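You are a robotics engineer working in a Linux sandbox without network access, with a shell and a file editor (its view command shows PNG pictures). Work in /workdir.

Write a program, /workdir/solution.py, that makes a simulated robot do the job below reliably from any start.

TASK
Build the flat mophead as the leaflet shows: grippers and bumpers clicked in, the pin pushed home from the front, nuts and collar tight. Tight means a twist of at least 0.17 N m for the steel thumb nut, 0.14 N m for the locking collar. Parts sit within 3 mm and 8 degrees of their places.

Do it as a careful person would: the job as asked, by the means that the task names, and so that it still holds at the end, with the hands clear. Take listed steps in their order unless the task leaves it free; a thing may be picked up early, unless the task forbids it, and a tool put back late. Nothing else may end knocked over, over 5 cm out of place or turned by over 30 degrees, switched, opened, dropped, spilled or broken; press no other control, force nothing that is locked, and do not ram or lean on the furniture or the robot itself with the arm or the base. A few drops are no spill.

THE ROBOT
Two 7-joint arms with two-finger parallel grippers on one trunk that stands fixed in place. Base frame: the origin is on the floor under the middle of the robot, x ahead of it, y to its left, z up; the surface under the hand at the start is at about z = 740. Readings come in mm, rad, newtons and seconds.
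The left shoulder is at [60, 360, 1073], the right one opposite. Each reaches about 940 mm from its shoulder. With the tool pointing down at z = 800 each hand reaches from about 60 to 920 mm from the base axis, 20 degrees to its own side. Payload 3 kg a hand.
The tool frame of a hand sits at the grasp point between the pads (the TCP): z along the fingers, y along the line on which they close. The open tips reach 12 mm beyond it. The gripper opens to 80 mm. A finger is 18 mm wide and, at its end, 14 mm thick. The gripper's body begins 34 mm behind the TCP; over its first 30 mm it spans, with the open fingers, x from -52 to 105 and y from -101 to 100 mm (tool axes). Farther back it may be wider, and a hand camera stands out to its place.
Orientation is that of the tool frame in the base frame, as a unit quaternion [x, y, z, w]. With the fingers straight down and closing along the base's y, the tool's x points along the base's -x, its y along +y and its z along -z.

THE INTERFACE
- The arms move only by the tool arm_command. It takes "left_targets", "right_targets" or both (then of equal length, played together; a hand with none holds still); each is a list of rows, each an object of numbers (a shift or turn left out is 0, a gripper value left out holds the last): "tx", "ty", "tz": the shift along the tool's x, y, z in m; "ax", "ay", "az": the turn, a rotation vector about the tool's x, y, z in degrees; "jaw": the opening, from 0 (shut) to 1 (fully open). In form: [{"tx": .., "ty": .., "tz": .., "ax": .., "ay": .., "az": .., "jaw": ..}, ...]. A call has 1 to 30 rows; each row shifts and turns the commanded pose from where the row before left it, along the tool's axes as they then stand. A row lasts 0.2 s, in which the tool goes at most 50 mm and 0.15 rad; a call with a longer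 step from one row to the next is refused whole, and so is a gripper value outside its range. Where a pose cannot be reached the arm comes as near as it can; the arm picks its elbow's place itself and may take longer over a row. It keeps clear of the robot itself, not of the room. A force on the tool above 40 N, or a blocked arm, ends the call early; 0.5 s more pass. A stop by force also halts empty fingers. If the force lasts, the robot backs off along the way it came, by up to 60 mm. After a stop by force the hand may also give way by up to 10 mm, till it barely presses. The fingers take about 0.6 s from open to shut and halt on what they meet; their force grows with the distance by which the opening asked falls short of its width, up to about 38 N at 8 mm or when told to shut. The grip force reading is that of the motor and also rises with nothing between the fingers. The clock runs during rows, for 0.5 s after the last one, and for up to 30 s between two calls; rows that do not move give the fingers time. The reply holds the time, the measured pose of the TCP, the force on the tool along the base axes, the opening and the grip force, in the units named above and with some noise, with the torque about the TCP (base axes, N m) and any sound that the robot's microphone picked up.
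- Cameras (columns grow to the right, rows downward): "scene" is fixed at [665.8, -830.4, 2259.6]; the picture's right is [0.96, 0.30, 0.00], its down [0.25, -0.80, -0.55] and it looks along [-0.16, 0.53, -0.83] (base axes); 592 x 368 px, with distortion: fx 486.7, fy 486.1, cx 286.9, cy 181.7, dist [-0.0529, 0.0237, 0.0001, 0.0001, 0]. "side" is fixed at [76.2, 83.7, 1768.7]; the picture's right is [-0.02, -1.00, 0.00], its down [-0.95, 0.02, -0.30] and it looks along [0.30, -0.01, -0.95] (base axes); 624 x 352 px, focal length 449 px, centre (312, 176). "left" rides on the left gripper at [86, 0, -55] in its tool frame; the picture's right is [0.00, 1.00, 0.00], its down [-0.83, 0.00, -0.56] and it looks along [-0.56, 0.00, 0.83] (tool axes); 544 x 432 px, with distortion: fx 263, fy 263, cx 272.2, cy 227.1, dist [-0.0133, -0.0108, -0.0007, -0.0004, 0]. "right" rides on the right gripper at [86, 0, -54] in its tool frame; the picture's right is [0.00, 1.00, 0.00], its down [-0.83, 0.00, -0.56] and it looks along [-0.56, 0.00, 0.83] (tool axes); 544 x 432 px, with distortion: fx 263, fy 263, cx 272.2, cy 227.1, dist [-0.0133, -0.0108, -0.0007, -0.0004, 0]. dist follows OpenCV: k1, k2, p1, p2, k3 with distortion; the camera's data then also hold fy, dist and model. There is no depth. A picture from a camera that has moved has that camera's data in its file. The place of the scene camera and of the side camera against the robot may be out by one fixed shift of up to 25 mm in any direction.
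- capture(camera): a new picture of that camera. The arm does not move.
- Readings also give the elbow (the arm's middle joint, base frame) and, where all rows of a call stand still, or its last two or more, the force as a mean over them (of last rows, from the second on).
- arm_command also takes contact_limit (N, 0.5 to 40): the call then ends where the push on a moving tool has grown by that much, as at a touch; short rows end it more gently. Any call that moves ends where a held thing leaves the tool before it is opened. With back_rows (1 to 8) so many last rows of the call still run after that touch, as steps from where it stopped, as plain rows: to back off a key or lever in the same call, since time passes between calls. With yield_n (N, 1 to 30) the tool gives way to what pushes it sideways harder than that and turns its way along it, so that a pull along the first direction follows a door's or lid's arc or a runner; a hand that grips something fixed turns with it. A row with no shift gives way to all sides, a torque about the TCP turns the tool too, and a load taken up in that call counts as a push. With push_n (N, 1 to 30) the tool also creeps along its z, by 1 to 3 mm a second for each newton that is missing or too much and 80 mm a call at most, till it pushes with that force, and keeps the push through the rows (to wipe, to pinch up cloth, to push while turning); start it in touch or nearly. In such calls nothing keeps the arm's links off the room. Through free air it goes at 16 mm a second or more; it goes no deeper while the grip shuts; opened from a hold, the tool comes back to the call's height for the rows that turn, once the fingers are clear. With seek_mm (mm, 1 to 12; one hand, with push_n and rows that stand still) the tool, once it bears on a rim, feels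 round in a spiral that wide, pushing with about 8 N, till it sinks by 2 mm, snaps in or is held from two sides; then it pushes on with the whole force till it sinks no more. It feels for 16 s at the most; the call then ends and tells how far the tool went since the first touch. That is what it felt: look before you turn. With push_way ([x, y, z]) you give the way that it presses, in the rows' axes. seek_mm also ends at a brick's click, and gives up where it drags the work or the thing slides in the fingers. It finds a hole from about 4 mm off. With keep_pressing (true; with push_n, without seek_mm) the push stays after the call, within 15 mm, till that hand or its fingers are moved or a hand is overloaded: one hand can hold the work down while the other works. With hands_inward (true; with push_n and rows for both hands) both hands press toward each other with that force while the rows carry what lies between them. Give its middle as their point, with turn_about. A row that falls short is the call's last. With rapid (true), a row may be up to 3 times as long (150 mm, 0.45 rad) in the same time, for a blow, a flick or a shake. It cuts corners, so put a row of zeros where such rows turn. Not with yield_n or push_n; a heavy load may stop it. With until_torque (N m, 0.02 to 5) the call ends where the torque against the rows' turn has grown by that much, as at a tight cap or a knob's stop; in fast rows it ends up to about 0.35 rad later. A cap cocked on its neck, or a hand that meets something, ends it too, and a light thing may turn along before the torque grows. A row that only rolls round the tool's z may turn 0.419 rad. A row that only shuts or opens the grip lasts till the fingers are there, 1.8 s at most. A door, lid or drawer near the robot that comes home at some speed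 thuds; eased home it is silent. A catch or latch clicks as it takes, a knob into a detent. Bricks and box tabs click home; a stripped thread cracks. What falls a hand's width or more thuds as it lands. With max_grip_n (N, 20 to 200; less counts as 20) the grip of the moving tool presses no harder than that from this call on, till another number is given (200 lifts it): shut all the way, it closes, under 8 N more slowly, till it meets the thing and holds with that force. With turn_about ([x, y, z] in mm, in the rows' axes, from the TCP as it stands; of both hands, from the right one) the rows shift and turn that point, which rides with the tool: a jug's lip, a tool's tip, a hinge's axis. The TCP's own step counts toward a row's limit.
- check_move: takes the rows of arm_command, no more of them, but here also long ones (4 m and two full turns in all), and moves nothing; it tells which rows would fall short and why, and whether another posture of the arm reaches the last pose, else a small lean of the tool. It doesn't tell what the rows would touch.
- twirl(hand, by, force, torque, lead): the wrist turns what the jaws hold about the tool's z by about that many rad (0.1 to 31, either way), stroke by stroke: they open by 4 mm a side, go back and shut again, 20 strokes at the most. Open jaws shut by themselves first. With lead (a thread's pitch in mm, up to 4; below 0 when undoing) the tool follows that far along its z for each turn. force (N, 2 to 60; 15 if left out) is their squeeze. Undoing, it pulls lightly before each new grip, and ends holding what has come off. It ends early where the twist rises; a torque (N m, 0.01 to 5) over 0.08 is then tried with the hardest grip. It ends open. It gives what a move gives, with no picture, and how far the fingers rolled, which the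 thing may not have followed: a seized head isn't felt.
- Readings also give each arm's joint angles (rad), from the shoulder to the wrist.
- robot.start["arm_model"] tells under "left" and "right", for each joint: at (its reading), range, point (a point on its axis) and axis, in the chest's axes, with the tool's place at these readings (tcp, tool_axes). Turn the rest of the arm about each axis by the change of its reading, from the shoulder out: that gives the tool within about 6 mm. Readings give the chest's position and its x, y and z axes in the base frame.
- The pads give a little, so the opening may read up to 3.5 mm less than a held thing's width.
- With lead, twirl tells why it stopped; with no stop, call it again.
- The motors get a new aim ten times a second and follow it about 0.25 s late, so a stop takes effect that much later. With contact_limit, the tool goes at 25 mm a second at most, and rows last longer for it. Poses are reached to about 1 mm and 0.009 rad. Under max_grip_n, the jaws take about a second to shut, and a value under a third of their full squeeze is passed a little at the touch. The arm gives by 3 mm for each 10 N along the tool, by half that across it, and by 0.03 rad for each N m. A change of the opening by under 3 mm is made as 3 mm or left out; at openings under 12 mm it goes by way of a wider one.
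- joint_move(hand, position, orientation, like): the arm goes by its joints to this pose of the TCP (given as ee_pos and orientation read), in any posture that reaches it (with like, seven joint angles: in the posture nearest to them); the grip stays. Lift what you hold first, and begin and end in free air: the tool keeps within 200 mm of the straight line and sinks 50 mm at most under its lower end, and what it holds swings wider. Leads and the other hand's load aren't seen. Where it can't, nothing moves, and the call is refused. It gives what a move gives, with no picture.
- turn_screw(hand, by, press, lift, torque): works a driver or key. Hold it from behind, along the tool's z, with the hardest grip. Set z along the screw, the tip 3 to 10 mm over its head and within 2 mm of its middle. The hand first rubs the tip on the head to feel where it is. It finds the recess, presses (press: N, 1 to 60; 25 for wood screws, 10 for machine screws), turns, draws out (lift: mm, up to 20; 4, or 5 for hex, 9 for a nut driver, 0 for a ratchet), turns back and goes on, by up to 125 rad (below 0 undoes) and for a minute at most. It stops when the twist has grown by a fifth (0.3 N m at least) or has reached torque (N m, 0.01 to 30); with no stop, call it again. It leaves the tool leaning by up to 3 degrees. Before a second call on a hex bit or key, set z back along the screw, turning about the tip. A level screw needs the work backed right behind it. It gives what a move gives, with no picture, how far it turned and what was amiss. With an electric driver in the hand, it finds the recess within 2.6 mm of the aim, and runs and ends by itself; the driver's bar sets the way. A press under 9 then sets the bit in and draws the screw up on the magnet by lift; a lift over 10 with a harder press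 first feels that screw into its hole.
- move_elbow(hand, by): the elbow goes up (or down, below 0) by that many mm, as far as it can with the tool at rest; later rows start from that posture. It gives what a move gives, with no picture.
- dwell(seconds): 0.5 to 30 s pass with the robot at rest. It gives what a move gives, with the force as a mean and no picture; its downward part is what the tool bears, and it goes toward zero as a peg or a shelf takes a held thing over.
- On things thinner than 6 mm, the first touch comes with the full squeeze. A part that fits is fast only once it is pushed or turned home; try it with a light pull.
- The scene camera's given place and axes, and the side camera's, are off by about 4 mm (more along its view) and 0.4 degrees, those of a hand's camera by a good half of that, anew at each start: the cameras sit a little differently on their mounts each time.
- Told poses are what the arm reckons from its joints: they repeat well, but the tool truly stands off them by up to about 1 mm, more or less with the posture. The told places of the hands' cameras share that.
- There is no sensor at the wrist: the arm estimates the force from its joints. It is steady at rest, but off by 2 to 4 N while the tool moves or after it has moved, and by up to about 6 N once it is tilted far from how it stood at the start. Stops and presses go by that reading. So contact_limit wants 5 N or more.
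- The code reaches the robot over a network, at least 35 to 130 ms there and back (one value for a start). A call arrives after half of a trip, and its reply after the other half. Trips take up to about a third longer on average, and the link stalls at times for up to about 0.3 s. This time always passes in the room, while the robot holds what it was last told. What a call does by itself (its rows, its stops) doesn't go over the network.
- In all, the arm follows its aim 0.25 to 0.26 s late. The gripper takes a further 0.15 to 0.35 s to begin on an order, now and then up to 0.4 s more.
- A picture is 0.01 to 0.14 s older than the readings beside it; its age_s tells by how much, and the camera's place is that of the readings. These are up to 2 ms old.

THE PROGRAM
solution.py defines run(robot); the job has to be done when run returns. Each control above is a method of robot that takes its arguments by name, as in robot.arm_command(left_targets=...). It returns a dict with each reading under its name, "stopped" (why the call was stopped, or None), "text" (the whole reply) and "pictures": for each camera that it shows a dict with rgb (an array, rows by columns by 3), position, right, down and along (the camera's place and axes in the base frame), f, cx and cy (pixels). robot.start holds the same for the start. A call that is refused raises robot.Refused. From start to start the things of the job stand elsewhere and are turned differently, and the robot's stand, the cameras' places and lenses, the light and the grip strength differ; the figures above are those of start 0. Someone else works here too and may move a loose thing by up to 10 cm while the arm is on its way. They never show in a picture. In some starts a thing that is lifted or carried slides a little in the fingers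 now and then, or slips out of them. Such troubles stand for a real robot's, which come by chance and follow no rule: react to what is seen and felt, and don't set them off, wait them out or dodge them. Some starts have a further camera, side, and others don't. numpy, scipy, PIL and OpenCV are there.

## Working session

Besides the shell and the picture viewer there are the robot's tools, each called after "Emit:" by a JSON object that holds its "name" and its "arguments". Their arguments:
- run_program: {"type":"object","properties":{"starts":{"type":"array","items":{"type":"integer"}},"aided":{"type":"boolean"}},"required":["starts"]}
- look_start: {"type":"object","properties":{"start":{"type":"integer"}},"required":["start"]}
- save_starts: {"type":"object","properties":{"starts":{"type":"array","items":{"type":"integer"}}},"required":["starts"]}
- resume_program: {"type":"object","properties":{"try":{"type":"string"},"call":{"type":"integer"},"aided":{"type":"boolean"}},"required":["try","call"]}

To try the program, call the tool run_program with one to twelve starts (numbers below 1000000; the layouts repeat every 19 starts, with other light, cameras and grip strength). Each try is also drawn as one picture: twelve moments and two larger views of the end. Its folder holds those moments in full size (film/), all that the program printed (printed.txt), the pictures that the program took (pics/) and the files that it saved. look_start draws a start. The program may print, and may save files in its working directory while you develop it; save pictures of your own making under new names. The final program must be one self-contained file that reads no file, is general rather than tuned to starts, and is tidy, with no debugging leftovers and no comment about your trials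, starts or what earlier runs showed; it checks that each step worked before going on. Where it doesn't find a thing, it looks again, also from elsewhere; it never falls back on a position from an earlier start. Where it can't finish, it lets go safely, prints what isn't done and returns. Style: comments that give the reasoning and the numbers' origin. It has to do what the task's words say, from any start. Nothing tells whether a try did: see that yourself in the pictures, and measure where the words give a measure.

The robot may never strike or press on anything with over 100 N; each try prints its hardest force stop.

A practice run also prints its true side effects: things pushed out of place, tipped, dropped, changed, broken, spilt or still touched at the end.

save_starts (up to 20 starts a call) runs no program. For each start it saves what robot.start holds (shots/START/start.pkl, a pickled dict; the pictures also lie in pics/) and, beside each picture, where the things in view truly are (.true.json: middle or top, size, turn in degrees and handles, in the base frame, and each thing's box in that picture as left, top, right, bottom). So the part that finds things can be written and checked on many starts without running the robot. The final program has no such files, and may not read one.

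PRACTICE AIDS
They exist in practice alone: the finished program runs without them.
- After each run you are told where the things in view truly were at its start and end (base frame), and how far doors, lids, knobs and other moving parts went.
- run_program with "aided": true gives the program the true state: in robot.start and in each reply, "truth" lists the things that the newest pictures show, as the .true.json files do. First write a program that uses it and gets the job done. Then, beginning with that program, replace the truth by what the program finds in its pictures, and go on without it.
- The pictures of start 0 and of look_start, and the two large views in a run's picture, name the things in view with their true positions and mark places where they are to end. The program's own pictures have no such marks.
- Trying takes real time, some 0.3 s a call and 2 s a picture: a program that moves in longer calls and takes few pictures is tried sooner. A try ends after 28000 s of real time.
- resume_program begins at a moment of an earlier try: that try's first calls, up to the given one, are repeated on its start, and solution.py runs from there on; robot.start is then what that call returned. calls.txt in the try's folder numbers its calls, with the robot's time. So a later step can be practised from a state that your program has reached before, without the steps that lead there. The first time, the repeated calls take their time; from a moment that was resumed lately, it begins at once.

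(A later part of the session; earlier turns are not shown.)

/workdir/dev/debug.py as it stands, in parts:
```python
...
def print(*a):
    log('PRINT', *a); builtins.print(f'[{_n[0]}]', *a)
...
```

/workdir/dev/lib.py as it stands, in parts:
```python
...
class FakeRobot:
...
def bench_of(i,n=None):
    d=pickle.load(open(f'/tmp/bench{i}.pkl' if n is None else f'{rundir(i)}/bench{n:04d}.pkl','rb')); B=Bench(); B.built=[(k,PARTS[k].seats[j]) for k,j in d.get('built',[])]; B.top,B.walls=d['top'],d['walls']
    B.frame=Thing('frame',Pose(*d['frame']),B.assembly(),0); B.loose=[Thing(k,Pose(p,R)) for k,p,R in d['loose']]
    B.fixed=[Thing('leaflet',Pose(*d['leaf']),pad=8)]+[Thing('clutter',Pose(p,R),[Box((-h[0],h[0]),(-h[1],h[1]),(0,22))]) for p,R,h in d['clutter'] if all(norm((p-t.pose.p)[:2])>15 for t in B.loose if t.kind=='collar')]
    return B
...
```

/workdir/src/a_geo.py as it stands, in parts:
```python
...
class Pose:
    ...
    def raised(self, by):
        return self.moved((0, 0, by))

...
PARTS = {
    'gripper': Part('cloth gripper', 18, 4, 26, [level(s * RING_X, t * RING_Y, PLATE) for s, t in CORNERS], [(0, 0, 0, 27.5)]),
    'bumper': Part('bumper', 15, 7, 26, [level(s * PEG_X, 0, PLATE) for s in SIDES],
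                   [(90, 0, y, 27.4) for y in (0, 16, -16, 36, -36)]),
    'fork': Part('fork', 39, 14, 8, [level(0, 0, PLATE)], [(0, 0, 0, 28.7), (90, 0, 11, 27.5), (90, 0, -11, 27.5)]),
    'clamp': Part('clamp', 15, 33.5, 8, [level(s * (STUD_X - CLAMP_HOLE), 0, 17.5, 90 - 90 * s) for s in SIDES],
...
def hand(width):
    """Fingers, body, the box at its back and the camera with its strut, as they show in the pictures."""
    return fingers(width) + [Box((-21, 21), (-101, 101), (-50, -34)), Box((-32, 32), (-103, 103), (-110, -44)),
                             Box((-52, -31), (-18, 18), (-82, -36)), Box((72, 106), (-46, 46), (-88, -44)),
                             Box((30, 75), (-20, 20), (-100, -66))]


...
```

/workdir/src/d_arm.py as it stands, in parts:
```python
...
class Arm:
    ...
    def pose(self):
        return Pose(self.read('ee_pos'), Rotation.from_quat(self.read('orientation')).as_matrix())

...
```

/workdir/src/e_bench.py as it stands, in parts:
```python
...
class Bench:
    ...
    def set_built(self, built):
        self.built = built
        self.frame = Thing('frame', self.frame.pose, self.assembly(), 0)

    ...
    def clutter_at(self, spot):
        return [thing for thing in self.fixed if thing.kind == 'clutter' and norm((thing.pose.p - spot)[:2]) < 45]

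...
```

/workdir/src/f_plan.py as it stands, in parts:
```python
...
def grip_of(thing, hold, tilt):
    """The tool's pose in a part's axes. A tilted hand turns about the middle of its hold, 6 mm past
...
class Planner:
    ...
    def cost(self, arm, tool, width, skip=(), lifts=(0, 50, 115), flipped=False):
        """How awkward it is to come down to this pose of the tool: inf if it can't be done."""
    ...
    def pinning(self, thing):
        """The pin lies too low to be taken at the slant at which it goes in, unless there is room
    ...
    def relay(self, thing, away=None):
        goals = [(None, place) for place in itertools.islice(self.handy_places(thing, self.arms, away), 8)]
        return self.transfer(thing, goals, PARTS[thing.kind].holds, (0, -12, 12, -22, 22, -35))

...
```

```bash
cd /workdir && cat src/e_bench.py; cat dev/lib.py; cat dev/debug.py
```

```text
# ---------------------------------------------------------------------------------------------
# What is known of the bench
# ---------------------------------------------------------------------------------------------

class Thing:
    """Something on the table. The hands keep pad mm off its cloud of surface points."""

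    def __init__(self, kind, pose, shape=None, pad=4.0):
        self.kind, self.shape, self.pad = kind, shape or SHAPES[kind], pad
        self.move(pose)

    def move(self, pose):
        self.pose = pose
        self.cloud, self.tones = skin(self.shape, pose, 10 if self.kind == 'leaflet' else 5)

    @property
    def tipped(self):
        return self.kind != 'pin' and not upright(self.pose)


def clutter(blob):
    """A patch that is no part. The tallest such thing, the socket's stand, is 22 mm high."""
    middle, size, yaw = cv2.minAreaRect(blob.astype(np.float32))
    return Thing('clutter', level(*middle, TABLE, yaw), [Box(*[(-s / 2, s / 2) for s in size], (0, 22))])


# The tones in the order of search, the parts that have them, and the least patch (mm2) that can be one.
TONED = (('black', ['socket'], 150), ('green', ['fork'], 400), ('yellow', ['bumper'], 400), ('blue', ['gripper'], 200),
         ('red', ['collar', 'pin'], 80), ('grey', ['clamp', 'nut'], 100))
# The share of edges, the likeness and the bore that a part must show. Colour alone tells the coloured
# ones; the grey ones have to be told from the socket's stand and the pin's rest.
PROOF = {'clamp': (0.65, 0.6, 0.5), 'nut': (0.6, 0.2, 0.6), 'pin': (0.52, 0.25, 0), 'other': (0.5, 0.55, 0)}


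class Bench:
    def __init__(self):
        self.frame = None
        self.built = []         # (kind, seat) of each part that is on the frame
        self.fast = []          # the seats of those that are clicked in, screwed tight or pushed home
        self.loose = []
        self.fixed = []         # the leaflet, and clutter
        self.top = None         # the table's front edge, and its right and left edge
        self.walls = {}

    @property
    def things(self):
        return [self.frame] * bool(self.frame) + self.loose + self.fixed

    def assembly(self, without=None):
        """The frame with its parts. Only what is clicked in sits exactly enough to place the frame by."""
        return SHAPES['frame'] + [Placed(solid, seat, kind in ('gripper', 'bumper'))
                                  for kind, seat in self.built if seat is not without for solid in SHAPES[kind]]

    def open_seats(self, kind):
        return [seat for seat in PARTS[kind].seats if (kind, seat) not in self.built]

    def set_built(self, built):
        self.built = built
        self.frame = Thing('frame', self.frame.pose, self.assembly(), 0)

    def strike_off(self, seat):
        self.set_built([entry for entry in self.built if entry[1] is not seat])

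    def fit_built(self, views, kind, seat, slack, others=(), offsets=(Pose(),)):
        """The best fit of a part that sits on the frame, at one of the offsets from its seat."""
        others = [(self.assembly(seat), self.frame.pose), *others]
        fits = [fit_shape(views, SHAPES[kind], self.frame.pose @ seat @ offset, slack, others) for offset in offsets]
        return max(fits, key=lambda fit: fit.share)

    def fit_pin(self, views):
        """The pin in the fork, however far in it is."""
        return self.fit_built(views, 'pin', PIN_SEAT, (3, 1, 1, 0, 0.3, 0.3), (), [Pose((-out, 0, 0)) for out in range(0, 20, 4)])

    def socket_stands(self, views, others=()):
        return self.fit_built(views, 'socket', SOCKET_SEAT, (3, 3, 1, 1, 1, 1), others).share > 0.4

    def check_joint(self, views):
        """Till the pin is home it may stay in the fork or fall out, and without it the socket can topple."""
        if not self.open_seats('socket') and PIN_SEAT not in self.fast:
            self.strike_off(PIN_SEAT)
            if self.fit_pin(views).share > 0.4:
                self.set_built(self.built + [('pin', PIN_SEAT)])
            elif not self.socket_stands(views):
                self.strike_off(SOCKET_SEAT)

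    def find_toppled_socket(self, search):
        """A socket that has toppled in the fork lies with its tongue between the cheeks and its top on a stud."""
        views = search.near(self.frame.pose.p)
        starts = [self.frame.pose @ level(0, 0, 0, yaw) @ Pose((x, 0, 39), rot('y', -67)) for yaw in (0, 180) for x in (7, 15)]
        fit = max((fit_widely(views, SHAPES['socket'], start, (4, 1, 3, 1, 6, 1), self.hiding()) for start in starts),
                  key=lambda fit: fit.share)
        if fit.share > 0.5:
            self.loose.append(Thing('socket', fit.pose))
            search.explain(SHAPES['socket'], fit.pose)

    def survey(self, views, leniency=0.0):
        """Finds everything anew, from views that cover the table."""
        search = Search(views)
        if self.top is None:
            front, edges, darker = search.table_edges()
            self.top = front, edges[-1], edges[1]
            # Beyond a free edge the floor shows, darker by 0.8 or more; else a wall stands 30 mm off it.
            self.walls = {side: side * edges[side] + 25 for side in SIDES if darker[side] < 0.55}
        front, right, left = self.top
        within = (XS > front + 5)[:, None] & (YS > right + 5) & (YS < left - 8)

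        edge = search.bar(search.plan(TONES[1:], 8) * within, 380, 90, np.arange(-180, 0, 2), True)[1]
        rough = edge @ level(0, 45, 0)
        fit = fit_shape(search.near(rough.p) or views, self.assembly(), rough, (4, 4, 0, 0, 0, 1.5), (), (8, 5, 3, 2, 2))
        if fit.share < 0.5:
            raise Trouble('the frame is not in sight')
        self.frame = Thing('frame', level(*fit.pose.p[:2], TABLE, fit.pose.yaw), self.assembly(), 0)
        self.check_joint(search.near(rough.p) or views)
        search.explain(self.frame.shape, self.frame.pose)

        foot = search.bar(search.plan(TONES[1:], 0) * within, 420, 16, np.arange(-120, -60, 1.5), False)[1]
        self.loose, self.fixed = [], [Thing('leaflet', foot, pad=8)]
        search.explain(SHAPES['leaflet'], foot, 5)
        within &= (XS < foot.p[0] + 150)[:, None]

        for tone, kinds, least in TONED:
            # A second round takes apart what lay in one patch.
            for _ in range(2):
                self.find_parts(search, search.blobs([tone], within, least), kinds, leniency)
        if self.missing('socket') and not self.open_seats('fork'):
            self.find_toppled_socket(search)
        # What is left over is clutter, but for the shade inside the collar.
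        collars = [thing.pose.p[:2] for thing in self.loose if thing.kind == 'collar']
        self.fixed += [clutter(blob) for blob in search.blobs(TONES[1:-1], within, 100)
                       if all(norm(blob.mean(0) - middle) > 15 for middle in collars)]

    def missing(self, kind):
        return len(self.open_seats(kind)) - sum(thing.kind == kind for thing in self.loose)

    def find_parts(self, search, blobs, kinds, leniency):
        found = []
        for k, blob in enumerate(blobs):
            for kind in filter(self.missing, kinds):
                fit, likeness = search.identify(kind, blob, rests_of(kind))
                shown = np.array([fit.share, likeness, bore_shows(search.near(fit.pose.p) or search.views, kind, fit.pose)])
                if (shown >= np.array(PROOF.get(kind, PROOF['other'])) - leniency).all():
                    found.append((shown.sum(), k, kind, fit.pose))
        taken = set()
        for _, k, kind, pose in sorted(found, key=lambda entry: -entry[0]):
            if k not in taken and self.missing(kind):
                taken.add(k)
                self.loose.append(Thing(kind, pose.at_height(TABLE) if kind != 'pin' and upright(pose) else pose))
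                search.explain(SHAPES[kind], pose)

    def clutter_at(self, spot):
        return [thing for thing in self.fixed if thing.kind == 'clutter' and norm((thing.pose.p - spot)[:2]) < 45]

    def hiding(self, but=None):
        """What may stand in a line of sight."""
        return [(thing.shape, thing.pose) for thing in [self.frame] + self.loose if thing is not but]

    def check_unmoved(self, view):
        """Someone else works here: each coloured part in plain view of an empty hand must be where it was."""
        for thing in self.loose:
            points = thing.cloud[thing.tones != 'hole']
            seen = view.shows(points, self.hiding(thing))
            if thing.kind in ('nut', 'clamp', 'pin') or seen.mean() < 0.7 or norm((points[0] - view.camera.p)[:2]) > 260:
                continue
            column, row = view.project(points[seen]).round().astype(int).T
            if (view.map('tones')[row, column] == TONES.index(thing.shape[0].tone)).mean() < 0.3:
                raise Trouble(f'a {PARTS[thing.kind].name} is no longer where it was')

    def rooms(self, tool, boxes, skip=(), enough=30.0):
        """How far boxes in a tool's axes stay from each wall and each thing, up to enough."""
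        corners = tool(np.vstack([box.corners for box in boxes]))
        rooms = [wall - (side * corners[:, 1]).max() for side, wall in self.walls.items()]
        lo, hi, back = corners.min(0) - enough, corners.max(0) + enough, tool.inv
        for thing in self.things:
            points = back(thing.cloud[((thing.cloud > lo) & (thing.cloud < hi)).all(1)])
            near = len(points) and thing not in skip
            rooms.append(min(box.distance(points).min() for box in boxes) - thing.pad if near else enough)
        return np.array(rooms + [enough])

    def arm_room(self, arm, joints):
        """How far wrist and forearm stay from the walls, from what is tall and from the other hand, parked.
        They are taken as balls; the forearm's flat side stands out by 130 mm along the wrist's axis."""
        tool, pivots, axes = arm.forward(joints)
        wrist, elbow = pivots[5], pivots[3]
        balls = np.array([tool((0, 0, -135)), tool((0, 0, -200)), wrist, (wrist + elbow) / 2, elbow,
                          wrist + 70 * axes[5], wrist - 70 * axes[5]])
        radii = np.array([60, 60, 65, 75, 115, 60, 60])
        rooms = [wall - (side * balls[:, 1] + radii).max() for side, wall in self.walls.items()]
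        other = arm.parked(HAND_CORNERS) * (1, -1, 1) + (0, 35 * arm.side, 0)
        tall = np.vstack([other] + [thing.cloud[thing.cloud[:, 2] > TABLE + 60] for thing in self.things])
        return min(rooms + [(np.linalg.norm(tall[:, None] - balls, axis=2) - radii).min()])

    def free_spots(self, near, room, skip=()):
        """Places on the table with so much room round them, the nearest first."""
        front, right, left = self.top
        behind = self.fixed[0].pose.p[0] if self.fixed else 700
        spots = mesh(np.arange(front + 60, behind - 40, 25), np.arange(right + 60, left - 60, 25))
        taken = np.vstack([thing.cloud[::2, :2] for thing in self.things if thing not in skip])
        spots = [spot for spot in spots if np.linalg.norm(taken - spot, axis=1).min() > room]
        return sorted(spots, key=lambda spot: norm(spot - near[:2]))
import sys,glob,pickle,os,json
for _f in sorted(glob.glob('/workdir/src/[a-w]_*.py')): exec(compile(open(_f).read(),_f,'exec'))
def overlay(v,fits,size=330,pad=12,name='',box=None):
    items=[(e,f.pose) for f in fits for e in f.edges if e.view is v]
    if box is None:
        px=np.vstack([v.project(P(e.points)) for e,P in items]) if items else np.array([[0,0],v.size])
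        lo=np.maximum(px.min(0)-pad,0).astype(int); hi=np.minimum(px.max(0)+pad,v.size).astype(int)
    else: lo,hi=np.array(box[:2]),np.array(box[2:])
    scale=size/max(hi-lo)
    im=(255*(v.rgb[lo[1]:hi[1],lo[0]:hi[0],::-1]/255.)**0.7).astype(np.uint8)
    im=cv2.resize(im,None,fx=scale,fy=scale,interpolation=cv2.INTER_CUBIC)
    for e,P in items:
        for p,w in zip(v.project(P(e.points)),e.weight*(np.abs(e.misses(P))<1)):
            q=(p-lo+0.5)*scale-0.5; cv2.circle(im,tuple((q*4).round().astype(int)),4,(0,255,0) if w>0.3 else (0,0,255),-1,cv2.LINE_AA,2)
    im=cv2.rotate(im,cv2.ROTATE_180); o=np.zeros((size+2,size+2,3),np.uint8); o[:im.shape[0],:im.shape[1]]=im
    cv2.putText(o,name,(3,12),0,0.45,(255,255,255),1)
    return o
def tile(ims,cols,out='/workdir/pics/m1.png'):
    ims=list(ims)
    while len(ims)%cols: ims.append(ims[0]*0)
    cv2.imwrite(out,np.vstack([np.hstack(ims[i:i+cols]) for i in range(0,len(ims),cols)]))
class FakeRobot:
    def __init__(s,i): s.start=pickle.load(open(f'/workdir/shots/{i}/start.pkl','rb'))
np.set_printoptions(precision=2, suppress=True, linewidth=200)
def loadv(f):
    rgb,p,R,focal,centre,dist,tp,tR=pickle.load(open(f,'rb'))
    v=View(dict(rgb=rgb,position=p,right=R[:,0],down=R[:,1],along=R[:,2],f=focal[0],fy=focal[1],cx=centre[0],cy=centre[1],dist=dist))
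    v.tool=Pose(tp,tR); return v
def crops(files,box=(172,230,372,400),size=420,cols=3,gamma=0.7):
    ims=[]
    for f in files:
        v=loadv(f); im=(255*(v.rgb[box[1]:box[3],box[0]:box[2],::-1]/255.)**gamma).astype(np.uint8)
        s=size/im.shape[1]; im=cv2.rotate(cv2.resize(im,None,fx=s,fy=s,interpolation=cv2.INTER_CUBIC),cv2.ROTATE_180)
        cv2.putText(im,os.path.basename(f)[:-4],(3,12),0,0.45,(255,255,255),1); ims.append(im)
    tile(ims,cols)
KIND = {'bare mop frame': 'frame', 'cloth gripper': 'gripper', 'end bumper': 'bumper', 'swivel fork': 'fork', 'saddle clamp': 'clamp',
        'steel thumb nut': 'nut', 'pole socket': 'socket', 'pivot pin': 'pin', 'locking collar': 'collar'}
def survey_of(i):
    d=glob.glob(f'/workdir/runs/02[678]_start{i+19}')[0]
    vs=[loadv(f) for f in sorted(glob.glob(d+'/v*.pkl'))]
    for v in vs: v.hand=[(fingers(80),v.tool,1.5)]
    return vs,pickle.load(open(d+'/truth.pkl','rb'))
def tint_of(vs):
    Q=mesh(np.arange(330,700,8),np.arange(-400,400,8),[740])
    return np.median(np.vstack([v.sample('log',v.project(Q[v.shows(Q)])[None])[0] for v in vs]),0)
def tinted(i):
    vs,T=survey_of(i)
    for grp in (vs[:4],vs[4:]):
        t=tint_of(grp)
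        for v in grp: v.tint=t
    return vs,T
def bench_of(i,n=None):
    d=pickle.load(open(f'/tmp/bench{i}.pkl' if n is None else f'{rundir(i)}/bench{n:04d}.pkl','rb')); B=Bench(); B.built=[(k,PARTS[k].seats[j]) for k,j in d.get('built',[])]; B.top,B.walls=d['top'],d['walls']
    B.frame=Thing('frame',Pose(*d['frame']),B.assembly(),0); B.loose=[Thing(k,Pose(p,R)) for k,p,R in d['loose']]
    B.fixed=[Thing('leaflet',Pose(*d['leaf']),pad=8)]+[Thing('clutter',Pose(p,R),[Box((-h[0],h[0]),(-h[1],h[1]),(0,22))]) for p,R,h in d['clutter'] if all(norm((p-t.pose.p)[:2])>15 for t in B.loose if t.kind=='collar')]
    return B
def rundir(r):
    a,_,b=str(r).partition('/'); return glob.glob(f'/workdir/runs/{int(a):03d}_start{b or "*"}')[0]
def runview(r,n):
    rgb,p,R,focal,centre,dist,tp,tR,w,tint,name,k,who=pickle.load(open(f'{rundir(r)}/v{n:04d}.pkl','rb'))
    v=View(dict(rgb=cv2.imdecode(rgb,1),position=p,right=R[:,0],down=R[:,1],along=R[:,2],f=focal[0],fy=focal[1],cx=centre[0],cy=centre[1],dist=dist),tint=tint)
    v.tool=Pose(tp,tR); v.hand=[(fingers(w),v.tool,1.5)]; v.who=who; v.name=name; v.w=w; return v
def runtruth(r,n,kind=None):
    T=pickle.load(open(f'{rundir(r)}/truth{n:04d}.pkl','rb')); return [t for t in T if kind is None or KIND.get(t['name'],t['name'])==kind]
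def zoom(v,box,size=420,marks=(),name='',gamma=0.7):
    lo,hi=np.array(box[:2]),np.array(box[2:]); scale=size/max(hi-lo)
    im=(255*(v.rgb[lo[1]:hi[1],lo[0]:hi[0],::-1]/255.)**gamma).astype(np.uint8)
    im=cv2.resize(im,None,fx=scale,fy=scale,interpolation=cv2.INTER_CUBIC)
    for px,ws in marks:
        for p,w in zip(px,ws):
            q=(p-lo+0.5)*scale-0.5; cv2.circle(im,tuple((q*4).round().astype(int)),4,(0,255,0) if w>0.3 else (0,0,255),-1,cv2.LINE_AA,2)
    im=cv2.rotate(im,cv2.ROTATE_180); o=np.zeros((size+2,size+2,3),np.uint8); o[:im.shape[0],:im.shape[1]]=im
    cv2.putText(o,name,(3,12),0,0.45,(255,255,255),1); return o
def surveys_of(r):
    out=[]; cur=[]
    for f in sorted(glob.glob(rundir(r)+'/v0*.pkl')):
        n=int(f[-8:-4]); who=pickle.load(open(f,'rb'))[-1]
        if who.startswith('survey'):
            cur.append(n)
            if len(cur)==8: out.append(cur); cur=[]
    return out
def survey_views(r,ns):
    """The first survey's pictures were saved before the calibration."""
    vs=[runview(r,n) for n in ns]
    if vs[0].tint is None:
        for grp in (vs[:4],vs[4:]):
            a=Arm.__new__(Arm); a.link=None; a.name=grp[0].name
            class L: readings={a.name+'_grip_width':grp[0].w}
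            a.link=L; a.calibrate(grp)
    return vs


# ======================= development hooks =======================
import pickle, sys, time, traceback, builtins
np.set_printoptions(precision=2, suppress=True, linewidth=200)
_log = open('log.txt', 'w'); _n = [0, 0]; _job = [None]; _pics = [0]
def log(*a):
    t = _job[0].link.readings.get('time_s', 0) if _job[0] else 0
    _log.write(f'[{_n[0]} t{t:.0f}] ' + ' '.join(map(str, a)) + '\n'); _log.flush()
def print(*a):
    log('PRINT', *a); builtins.print(f'[{_n[0]}]', *a)
def _extra(rep):
    skip = ('left_', 'right_', 'chest', 'time_s', 'left joints', 'right joints', 'stops so far')
    return ' | '.join(l for l in rep['text'].split('\n') if not l.startswith(skip))
def _callers():
    return '<'.join(f.name for f in traceback.extract_stack()[::-1] if f.name in dir(Job) and not f.name.startswith('_') and f.name not in ('work', 'fit_part'))
_call = Link.call
def _logged(self, control, **kw):
    _n[0] += 1
    rep = _call(self, control, **kw)
    if control != 'capture':
        name = kw.get('hand') or ('left' if 'left_targets' in kw else 'right')
        arm = _job[0].arms[name == 'right']
        opts = {k: v for k, v in kw.items() if k in ('contact_limit', 'push_n', 'seek_mm', 'by', 'torque')}
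        ex = _extra(rep)
        log(' ', _callers(), name[0].upper(), 'J' if control == 'joint_move' else len(kw.get(name + '_targets', [])), opts or '', arm.pose, f"F{arm.force} Mz{arm.read('moment')[2]} w{arm.width} g{arm.read('gripper_force')}", ex[:330])
    elif rep.get('truth'):
        t = rep['truth']; t = t.get('things', []) if isinstance(t, dict) else t
        pickle.dump(t, open(f'truth{_n[0]:04d}.pkl', 'wb'))
    return rep
Link.call = _logged
_look = Arm.look
def _kept(self):
    view = _look(self); view.n = _n[0]
    rgb = cv2.imencode('.png', view.rgb)[1] if KEEP_RGB else None
    _pics[0] += 1
    pickle.dump((rgb, view.camera.p, view.camera.R, view.focal, view.centre, view.dist, view.tool.p, view.tool.R, self.width, self.tint, self.name, _pics[0], _callers()), open(f'v{_n[0]:04d}.pkl', 'wb'))
    return view
Arm.look = _kept
_fit_shape = fit_shape
_fits = []
def fit_shape(views, shape, pose, slack, others=(), reaches=(6, 4, 2.5, 2)):
    fit = _fit_shape(views, shape, pose, slack, others, reaches)
    who = _callers()
    if not who.startswith('survey'):
        kind = next((k for k, s in SHAPES.items() if s is shape), 'frame' if len(shape) > 15 else 'held')
        log('    FIT', who, kind, fit.pose, f'share {fit.share:.2f} n {fit.count} d', pose.to(fit.pose))
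        _fits.append((views[0].n, kind, who, fit.pose.p, fit.pose.R, fit.share, [(e.view.project(fit.pose(e.points)), e.weight * (np.abs(e.misses(fit.pose)) < 1)) for e in fit.edges if e.view is views[0]]))
    return fit
_survey = Bench.survey
def _surveyed(self, views, leniency=0.0):
    _survey(self, views, leniency)
    log('SURVEY frame', self.frame.pose, 'leaf', self.fixed[0].pose, self.top, self.walls, [(t.kind, t.pose) for t in self.loose], 'clutter', [t.pose.p[:2].round() for t in self.fixed[1:]])
    log('  fix', [(a.fix.p, a.tint) for a in _job[0].arms])
Bench.survey = _surveyed
_next = Planner.next_move
def _planned(self, kind, moved):
    B = self.bench
    pickle.dump(dict(top=B.top, walls=B.walls, frame=(B.frame.pose.p, B.frame.pose.R), built=[(k, PARTS[k].seats.index(s)) for k, s in B.built],
                     loose=[(t.kind, t.pose.p, t.pose.R) for t in B.loose], leaf=(B.fixed[0].pose.p, B.fixed[0].pose.R),
                     clutter=[(t.pose.p, t.pose.R, t.shape[0].hi) for t in B.fixed[1:]]), open(f'bench{_n[0]:04d}.pkl', 'wb'))
    p = _next(self, kind, moved)
    log('PLAN', kind, p and (p.thing.kind, round(p.cost, 1), p.arm.name, 'grasp', p.start @ p.grip, 'w', p.width, 'seat', p.seat, 'tool', p.place @ p.grip))
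    return p
Planner.next_move = _planned
_follow = Job.follow_load
def _followed(self, arm, view):
    before = arm.inhand
    out = _follow(self, arm, view)
    if arm.inhand is not before: print('slide', arm.load.kind, (arm.inhand @ before.inv).p, turn_of((arm.inhand @ before.inv).R))
    return out
Job.follow_load = _followed
_to_do = Job.to_do
def _listed(self):
    for k, item in enumerate(_to_do(self)):
        if k == 0: log('STEP', item[0])
        yield item
Job.to_do = _listed
_init = Job.__init__
def _inited(self, robot):
    _job[0] = self; _init(self, robot)
    self.bench.built = [(k, PARTS[k].seats[i]) for k, i in BUILT]
    self.bench.fast = [s for k, s in self.bench.built if k in TIGHT]
    self.pin_is_free = bool(BUILT)
    if robot.start['time_s'] > 1 and RESUME_LIFT:
        for arm in self.arms:
            if arm.pose.p[2] < 900: arm.line(arm.pose.at_height(940))
Job.__init__ = _inited
_run = run
def run(robot):
    t0 = time.process_time()
    try:
        _run(robot)
    except Exception:
        print(traceback.format_exc()[-900:])
    pickle.dump(_fits, open('fits.pkl', 'wb'))
    print('cpu', round(time.process_time() - t0), 'pics', _pics[0])
KEEP_RGB, BUILT, TIGHT, RESUME_LIFT = True, [], ['gripper', 'bumper', 'nut'], True
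```

```bash
cd /workdir && python3 dev/lg.py 42/143 0 520 'PLAN|STEP|PRINT|BENCH|SURVEY' 260 | head -70; ls runs/042_start143 | head -30; ls runs/042_start143 | grep bench; ls runs/042_start143/* -d | wc -l
```

```text
0 STEP making room for the pin
19 SURVEY frame (583.0 33.2 740.0 -90.4 0.0) leaf (815.0 -82.5 740.0 -87.0 0.0) ((402.5) (-492.5) (507.5)) {1: (532.5)} [(socket (704.7 43.2 740.0 71.9 0.0)) (fork (457.9 292.3 740.0 109.1 0.0)) (bumper (778.3 252.8 740.0 111.8 0.0)) (bumper (737.0 -206.1 740.0 9
19 STEP making room for the pin
19 STEP fitting cloth gripper 1
19 PLAN gripper (gripper (5.3) left grasp (593.1 385.4 758.0 -45.0 0.0) w 27.5 seat (-124.0 24.0 10.0 -0.0 0.0) tool (607.9 157.0 768.0 -45.4 0.0))
42 STEP fitting cloth gripper 2
42 PLAN gripper (gripper (5.3) left grasp (526.6 271.9 758.0 -60.0 0.0) w 27.5 seat (-124.0 -24.0 10.0 -0.0 0.0) tool (560.8 159.9 768.0 -45.7 0.0))
64 STEP fitting cloth gripper 3
64 PLAN gripper (gripper (7.3) left grasp (621.1 285.6 758.0 -60.0 0.0) w 27.5 seat (124.0 24.0 10.0 -0.0 0.0) tool (605.8 -89.8 768.0 -45.9 0.0))
89 STEP fitting cloth gripper 4
89 PLAN gripper (gripper (7.6) left grasp (666.4 209.0 758.0 -15.0 0.0) w 27.5 seat (124.0 -24.0 10.0 -0.0 0.0) tool (560.4 -89.0 768.0 -45.8 0.0))
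116 STEP clicking in cloth gripper 4
129 STEP fitting bumper 1
129 PLAN bumper (bumper (8.1) right grasp (737.0 -206.1 755.0 0.1 0.0) w 27.4 seat (176.0 0.0 10.0 -0.0 0.0) tool (584.1 -142.3 765.0 -0.7 0.0))
153 STEP fitting bumper 2
153 PLAN bumper (bumper (8.2) left grasp (778.3 252.8 755.0 21.8 0.0) w 27.4 seat (-176.0 0.0 10.0 -0.0 0.0) tool (585.6 211.1 765.0 -0.2 0.0))
161 PRINT Trouble in fitting bumper 2: the bumper is not where it was.
161 STEP fitting bumper 2
184 SURVEY frame (583.9 32.6 740.0 -90.1 0.0) leaf (815.0 -85.0 740.0 -87.0 0.0) ((402.5) (-492.5) (507.5)) {1: (532.5)} [(socket (705.2 43.6 740.0 80.2 0.0)) (fork (458.1 292.0 740.0 109.4 0.0)) (bumper (723.8 283.2 740.0 98.5 0.0)) (collar (693.9 -82.3 740.0 0.0
184 STEP fitting bumper 2
184 PLAN bumper (bumper (8.1) left grasp (723.8 283.2 755.0 8.5 0.0) w 27.4 seat (-176.0 0.0 10.0 -0.0 0.0) tool (584.3 208.6 765.0 -0.1 0.0))
207 STEP fitting the fork
207 PLAN fork (fork (10.8) left grasp (468.5 295.7 779.0 19.4 0.0) w 27.5 seat (0.0 0.0 10.0 -0.0 0.0) tool (595.9 34.2 789.0 -0.7 0.0))
227 STEP fitting clamp 1
227 PLAN clamp (clamp (1.0) right grasp (445.7 -125.1 755.0 73.2 0.0) w 28.5 seat (51.5 0.0 17.5 -0.0 0.0) tool (585.5 -13.8 772.5 89.3 0.0))
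251 STEP fitting clamp 2
251 PLAN clamp (clamp (9.1) left grasp (469.0 202.0 755.0 165.4 0.0) w 28.5 seat (-51.5 0.0 17.5 180.0 0.0) tool (585.7 105.2 772.5 -90.2 0.0))
276 STEP fitting thumb nut 1
276 PLAN nut (nut (4.9) right grasp (537.6 -241.6 755.5 60.0 0.0) w 23.8 seat (64.0 0.0 34.5 -0.0 0.0) tool (583.9 -26.2 790.0 89.2 0.0))
298 STEP tightening thumb nut 1
335 STEP fitting thumb nut 2
335 PLAN nut (nut (7.4) right grasp (453.4 -256.6 755.5 60.0 0.0) w 23.8 seat (-64.0 0.0 34.5 -0.0 0.0) tool (586.4 105.4 790.0 89.5 0.0))
355 STEP tightening thumb nut 2
394 STEP fitting the socket
394 PLAN socket (socket (0.4) left grasp (705.2 43.6 812.0 -99.8 0.0) w 31.7 seat (0.0 0.0 28.5 -0.0 0.0) tool (584.3 39.3 840.5 -90.7 0.0))
418 STEP fitting the pin
418 PLAN pin None
418 PRINT Trouble in fitting the pin: the part was not found or no hand can get at it.
418 STEP fitting the pin
439 SURVEY frame (580.6 40.0 740.0 -90.0 0.0) leaf (815.0 -82.5 740.0 -87.0 0.0) ((402.5) (-492.5) (507.5)) {1: (532.5)} [(collar (693.8 -82.3 740.0 0.0 0.0)) (pin (475.4 7.6 751.0 -78.2 10.1))] clutter [array([ 616. -278.]) array([488. 40.])]
439 STEP fitting the pin
439 PLAN pin None
439 PRINT Trouble in fitting the pin: the part was not found or no hand can get at it.
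439 STEP fitting the pin
457 SURVEY frame (580.5 39.6 740.0 -90.0 0.0) leaf (815.0 -85.0 740.0 -87.0 0.0) ((402.5) (-492.5) (507.5)) {1: (532.5)} [(collar (693.5 -82.5 740.0 0.0 0.0)) (pin (475.1 8.2 749.1 -77.6 8.7))] clutter [array([ 617. -277.]) array([488. 39.])]
457 STEP fitting the pin
457 PLAN pin None
457 PRINT Trouble in fitting the pin: the part was not found or no hand can get at it.
457 STEP fitting the pin
473 SURVEY frame (580.6 39.8 740.0 -90.0 0.0) leaf (815.0 -82.5 740.0 -87.0 0.0) ((402.5) (-492.5) (507.5)) {1: (532.5)} [(collar (693.7 -82.5 740.0 0.0 0.0)) (pin (475.3 7.3 751.6 -78.1 10.2))] clutter [array([ 616. -278.]) array([488. 40.])]
473 STEP fitting the pin
473 PLAN pin None
473 PRINT Trouble in fitting the pin: the part was not found or no hand can get at it.
473 STEP fitting the pin
491 SURVEY frame (580.5 39.5 740.0 -90.0 0.0) leaf (815.0 -85.0 740.0 -87.0 0.0) ((402.5) (-492.5) (507.5)) {1: (532.5)} [(collar (693.6 -82.4 740.0 0.0 0.0)) (pin (475.4 7.9 751.2 -78.4 12.7))] clutter [array([ 618. -278.]) array([487. 39.])]
491 STEP fitting the pin
491 PLAN pin None
491 PRINT Trouble in fitting the pin: the part was not found or no hand can get at it.
491 STEP fitting the pin
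507 SURVEY frame (580.7 40.1 740.0 -90.0 0.0) leaf (815.0 -82.5 740.0 -87.0 0.0) ((402.5) (-492.5) (507.5)) {1: (532.5)} [(collar (693.9 -82.2 740.0 0.0 0.0)) (pin (475.5 7.3 751.6 -78.5 10.6))] clutter [array([ 616. -276.]) array([488. 40.])]
507 STEP fitting the pin
507 PLAN pin None
507 PRINT Trouble in fitting the pin: the part was not found or no hand can get at it.
507 STEP fitting the pin
507 STEP fitting the pin
507 PRINT Not done: fitting the pin fitting the collar.
507 PRINT cpu 87 pics 129
bench0019.pkl
bench0042.pkl
bench0064.pkl
bench0089.pkl
bench0129.pkl
bench0153.pkl
bench0184.pkl
bench0207.pkl
bench0227.pkl
bench0251.pkl
bench0276.pkl
bench0335.pkl
bench0394.pkl
bench0418.pkl
bench0439.pkl
bench0457.pkl
bench0473.pkl
bench0491.pkl
bench0507.pkl
calls.txt
film
film.png
fits.pkl
log.txt
pics
printed.txt
solution.py
v0004.pkl
v0006.pkl
v0008.pkl
bench0019.pkl
bench0042.pkl
bench0064.pkl
bench0089.pkl
bench0129.pkl
bench0153.pkl
bench0184.pkl
bench0207.pkl
bench0227.pkl
bench0251.pkl
bench0276.pkl
bench0335.pkl
bench0394.pkl
bench0418.pkl
bench0439.pkl
bench0457.pkl
bench0473.pkl
bench0491.pkl
bench0507.pkl
156
```

View /workdir/runs/042_start143/film.png

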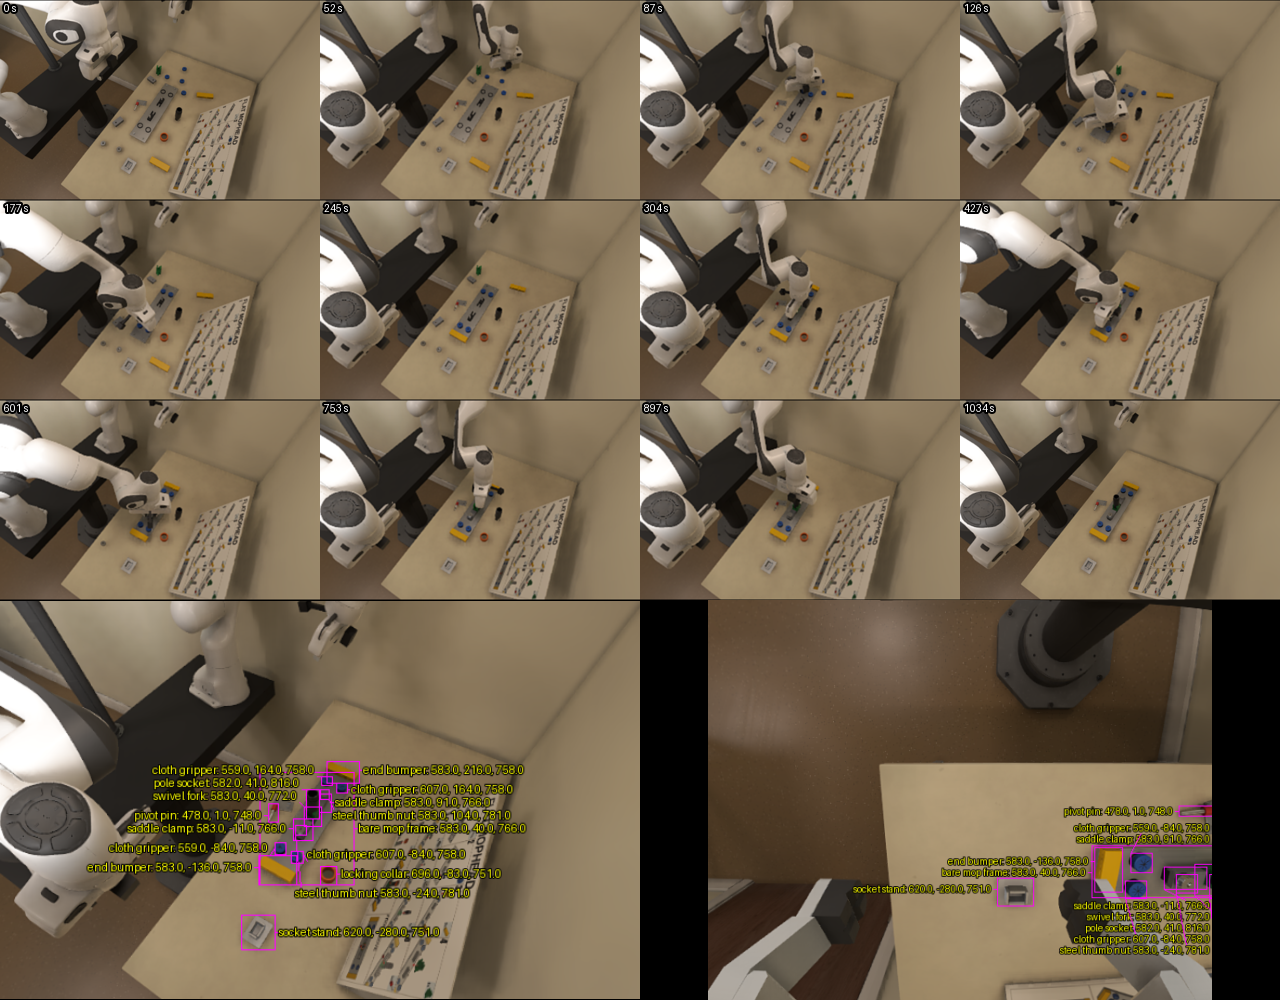

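```bash
cd /workdir && grep SURVEY runs/042_start143/log.txt | head -2 | grep -o "('pin'[^]]*" | cut -c1-300; cat > dev/z1.py <<'EOF'
from lib import *
import time
class L: 
    def __init__(s,i): s.robot=FakeRobot(i); s.readings=s.robot.start
link=L(10)
arms=[Arm(link,n) for n in ('left','right')]
for n in (19,418,439):
    B=bench_of('42/143',n); P=Planner(B,arms)
    pin=[t for t in B.loose if t.kind=='pin'][0]
    print(n,'pin',pin.pose,'frame',B.frame.pose, [ (t.pose,t.shape[0].hi) for t in B.fixed[1:]])
    if n==19:
        later=copy.copy(B); later.loose=[pin]; later.set_built([(kind, seat) for kind in list(PARTS)[:-2] for seat in PARTS[kind].seats])
        P=Planner(later,arms)
    p=P.pinning(pin); print('  pinning',p and (p.cost,p.arm.name,p.start@p.grip,p.place))
    p=P.relay(pin); print('  relay',p and (p.cost,p.arm.name,p.start@p.grip,p.place))
    skip=[pin]+P.bench.clutter_at(pin.pose.p)
    for tilt in (0,-12,12,-22,22,-35,35):
        g=grip_of(pin,PARTS['pin'].holds[0],tilt)
        for h in PARTS['pin'].holds:
            g=grip_of(pin,h,tilt); tool=pin.pose@g
            boxes=hand(h[3]+12)
            rooms=np.minimum.reduce([P.bench.rooms(tool.raised(l),boxes,skip) for l in (0,25,50)])
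            print('   ',tilt,h,tool,'rooms',rooms.min().round(1),[round(P.cost(a,tool,h[3]+12,skip),1) for a in arms])
EOF
cd dev && python3 z1.py
```

```text
('pin', (475.5, 7.3, 751.3; yaw -78.7, lean 10.2)), ('clamp', (455.1, 205.5, 740.0; yaw -14.0, lean 0.0)), ('clamp', (445.7, -124.9, 740.0; yaw -106.5, lean 0.0)), ('nut', (453.5, -256.6, 740.0; yaw -0.0, lean 0.0)), ('nut', (537.5, -241.6, 740.0; yaw -0.0, lean 0.0))
('pin', (475.2, 8.5, 750.4; yaw -77.4, lean 13.9)), ('clamp', (455.5, 205.6, 740.0; yaw -14.6, lean 0.0)), ('clamp', (445.7, -125.1, 740.0; yaw -106.8, lean 0.0)), ('nut', (453.4, -256.6, 740.0; yaw -0.0, lean 0.0)), ('nut', (537.6, -241.6, 740.0; yaw 0.0, lean 0.0))
19 pin (475.5, 7.3, 751.3; yaw -78.7, lean 10.2) frame (583.0, 33.2, 740.0; yaw -90.4, lean 0.0) [((616.2, -276.2, 740.0; yaw 90.0, lean 0.0), array([31.25, 26.25, 22.  ])), ((487.9, 40.1, 740.0; yaw 17.1, lean 0.0), array([29.68, 16.36, 22.  ]))]
  pinning (np.float64(62.17621551820753), 'left', (473.3, 18.4, 762.3; yaw 101.3, lean 35.0), (612.5, 292.5, 747.0; yaw 180.0, lean 6.0))
  relay (np.float64(58.51164748857374), 'right', (473.3, 18.4, 762.3; yaw 101.3, lean 35.0), (462.5, -207.5, 747.0; yaw 180.0, lean 6.0))
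    0 (180, 0, 0, 13.5) (473.9, 15.0, 759.4; yaw 101.3, lean 0.0) rooms -8.1 [inf, inf]
    0 (0, 0, 0, 13.5) (473.9, 15.0, 759.4; yaw -78.7, lean 0.0) rooms -8.1 [inf, inf]
    -12 (180, 0, 0, 13.5) (473.7, 16.3, 761.0; yaw 101.3, lean 12.0) rooms -8.1 [inf, inf]
    -12 (0, 0, 0, 13.5) (474.2, 13.8, 761.0; yaw -78.7, lean 12.0) rooms -8.1 [inf, inf]
    12 (180, 0, 0, 13.5) (474.2, 13.8, 761.0; yaw 101.3, lean 12.0) rooms -8.1 [inf, inf]
    12 (0, 0, 0, 13.5) (473.7, 16.3, 761.0; yaw -78.7, lean 12.0) rooms -8.1 [inf, inf]
    -22 (180, 0, 0, 13.5) (473.5, 17.2, 761.8; yaw 101.3, lean 22.0) rooms -7.1 [inf, inf]
    -22 (0, 0, 0, 13.5) (474.4, 12.8, 761.8; yaw -78.7, lean 22.0) rooms -8.1 [inf, inf]
    22 (180, 0, 0, 13.5) (474.4, 12.8, 761.8; yaw 101.3, lean 22.0) rooms -8.1 [inf, inf]
    22 (0, 0, 0, 13.5) (473.5, 17.2, 761.8; yaw -78.7, lean 22.0) rooms -7.1 [inf, inf]
    -35 (180, 0, 0, 13.5) (473.3, 18.4, 762.3; yaw 101.3, lean 35.0) rooms -1.1 [np.float64(22.3), np.float64(22.1)]
    -35 (0, 0, 0, 13.5) (474.6, 11.7, 762.3; yaw -78.7, lean 35.0) rooms -5.2 [inf, inf]
    35 (180, 0, 0, 13.5) (474.6, 11.7, 762.3; yaw 101.3, lean 35.0) rooms -5.2 [inf, inf]
    35 (0, 0, 0, 13.5) (473.3, 18.4, 762.3; yaw -78.7, lean 35.0) rooms -1.1 [inf, inf]
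418 pin (475.2, 8.5, 750.4; yaw -77.4, lean 13.9) frame (581.2, 39.7, 740.0; yaw -90.6, lean 0.0) [((617.5, -276.2, 740.0; yaw 90.0, lean 0.0), array([31.25, 25.  , 22.  ])), ((487.0, 39.1, 740.0; yaw 17.1, lean 0.0), array([29.41, 16.17, 22.  ]))]
  pinning None
  relay None
    0 (180, 0, 0, 13.5) (473.5, 16.1, 759.0; yaw 102.6, lean 0.0) rooms -8.4 [inf, inf]
    0 (0, 0, 0, 13.5) (473.5, 16.1, 759.0; yaw -77.4, lean 0.0) rooms -8.4 [inf, inf]
    -12 (180, 0, 0, 13.5) (473.3, 17.3, 760.6; yaw 102.6, lean 12.0) rooms -8.4 [inf, inf]
    -12 (0, 0, 0, 13.5) (473.8, 14.8, 760.6; yaw -77.4, lean 12.0) rooms -8.4 [inf, inf]
    12 (180, 0, 0, 13.5) (473.8, 14.8, 760.6; yaw 102.6, lean 12.0) rooms -8.4 [inf, inf]
    12 (0, 0, 0, 13.5) (473.3, 17.3, 760.6; yaw -77.4, lean 12.0) rooms -8.4 [inf, inf]
    -22 (180, 0, 0, 13.5) (473.1, 18.3, 761.5; yaw 102.6, lean 22.0) rooms -8.2 [inf, inf]
    -22 (0, 0, 0, 13.5) (474.0, 13.9, 761.5; yaw -77.4, lean 22.0) rooms -8.0 [inf, inf]
    22 (180, 0, 0, 13.5) (474.0, 13.9, 761.5; yaw 102.6, lean 22.0) rooms -8.0 [inf, inf]
    22 (0, 0, 0, 13.5) (473.1, 18.3, 761.5; yaw -77.4, lean 22.0) rooms -8.2 [inf, inf]
    -35 (180, 0, 0, 13.5) (472.8, 19.4, 761.9; yaw 102.6, lean 35.0) rooms -3.1 [inf, inf]
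    -35 (0, 0, 0, 13.5) (474.3, 12.7, 761.9; yaw -77.4, lean 35.0) rooms -6.1 [inf, inf]
    35 (180, 0, 0, 13.5) (474.3, 12.7, 761.9; yaw 102.6, lean 35.0) rooms -8.3 [inf, inf]
    35 (0, 0, 0, 13.5) (472.8, 19.4, 761.9; yaw -77.4, lean 35.0) rooms -3.1 [inf, inf]
439 pin (475.4, 7.6, 751.0; yaw -78.2, lean 10.1) frame (580.6, 40.0, 740.0; yaw -90.0, lean 0.0) [((616.2, -277.5, 740.0; yaw 90.0, lean 0.0), array([32.5 , 26.25, 22.  ])), ((488.3, 40.3, 740.0; yaw 18.4, lean 0.0), array([30.04, 16.6 , 22.  ]))]
  pinning None
  relay None
    0 (180, 0, 0, 13.5) (473.8, 15.3, 759.1; yaw 101.8, lean 0.0) rooms -9.1 [inf, inf]
    0 (0, 0, 0, 13.5) (473.8, 15.3, 759.1; yaw -78.2, lean 0.0) rooms -9.1 [inf, inf]
    -12 (180, 0, 0, 13.5) (473.6, 16.6, 760.7; yaw 101.8, lean 12.0) rooms -9.1 [inf, inf]
    -12 (0, 0, 0, 13.5) (474.1, 14.1, 760.7; yaw -78.2, lean 12.0) rooms -9.1 [inf, inf]
    12 (180, 0, 0, 13.5) (474.1, 14.1, 760.7; yaw 101.8, lean 12.0) rooms -9.1 [inf, inf]
    12 (0, 0, 0, 13.5) (473.6, 16.6, 760.7; yaw -78.2, lean 12.0) rooms -9.1 [inf, inf]
    -22 (180, 0, 0, 13.5) (473.4, 17.5, 761.6; yaw 101.8, lean 22.0) rooms -9.1 [inf, inf]
    -22 (0, 0, 0, 13.5) (474.3, 13.1, 761.6; yaw -78.2, lean 22.0) rooms -8.5 [inf, inf]
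    22 (180, 0, 0, 13.5) (474.3, 13.1, 761.6; yaw 101.8, lean 22.0) rooms -8.5 [inf, inf]
    22 (0, 0, 0, 13.5) (473.4, 17.5, 761.6; yaw -78.2, lean 22.0) rooms -9.1 [inf, inf]
    -35 (180, 0, 0, 13.5) (473.1, 18.7, 762.1; yaw 101.8, lean 35.0) rooms -5.1 [inf, inf]
    -35 (0, 0, 0, 13.5) (474.5, 12.0, 762.1; yaw -78.2, lean 35.0) rooms -6.0 [inf, inf]
    35 (180, 0, 0, 13.5) (474.5, 12.0, 762.1; yaw 101.8, lean 35.0) rooms -6.6 [inf, inf]
    35 (0, 0, 0, 13.5) (473.1, 18.7, 762.1; yaw -78.2, lean 35.0) rooms -5.1 [inf, inf]
```

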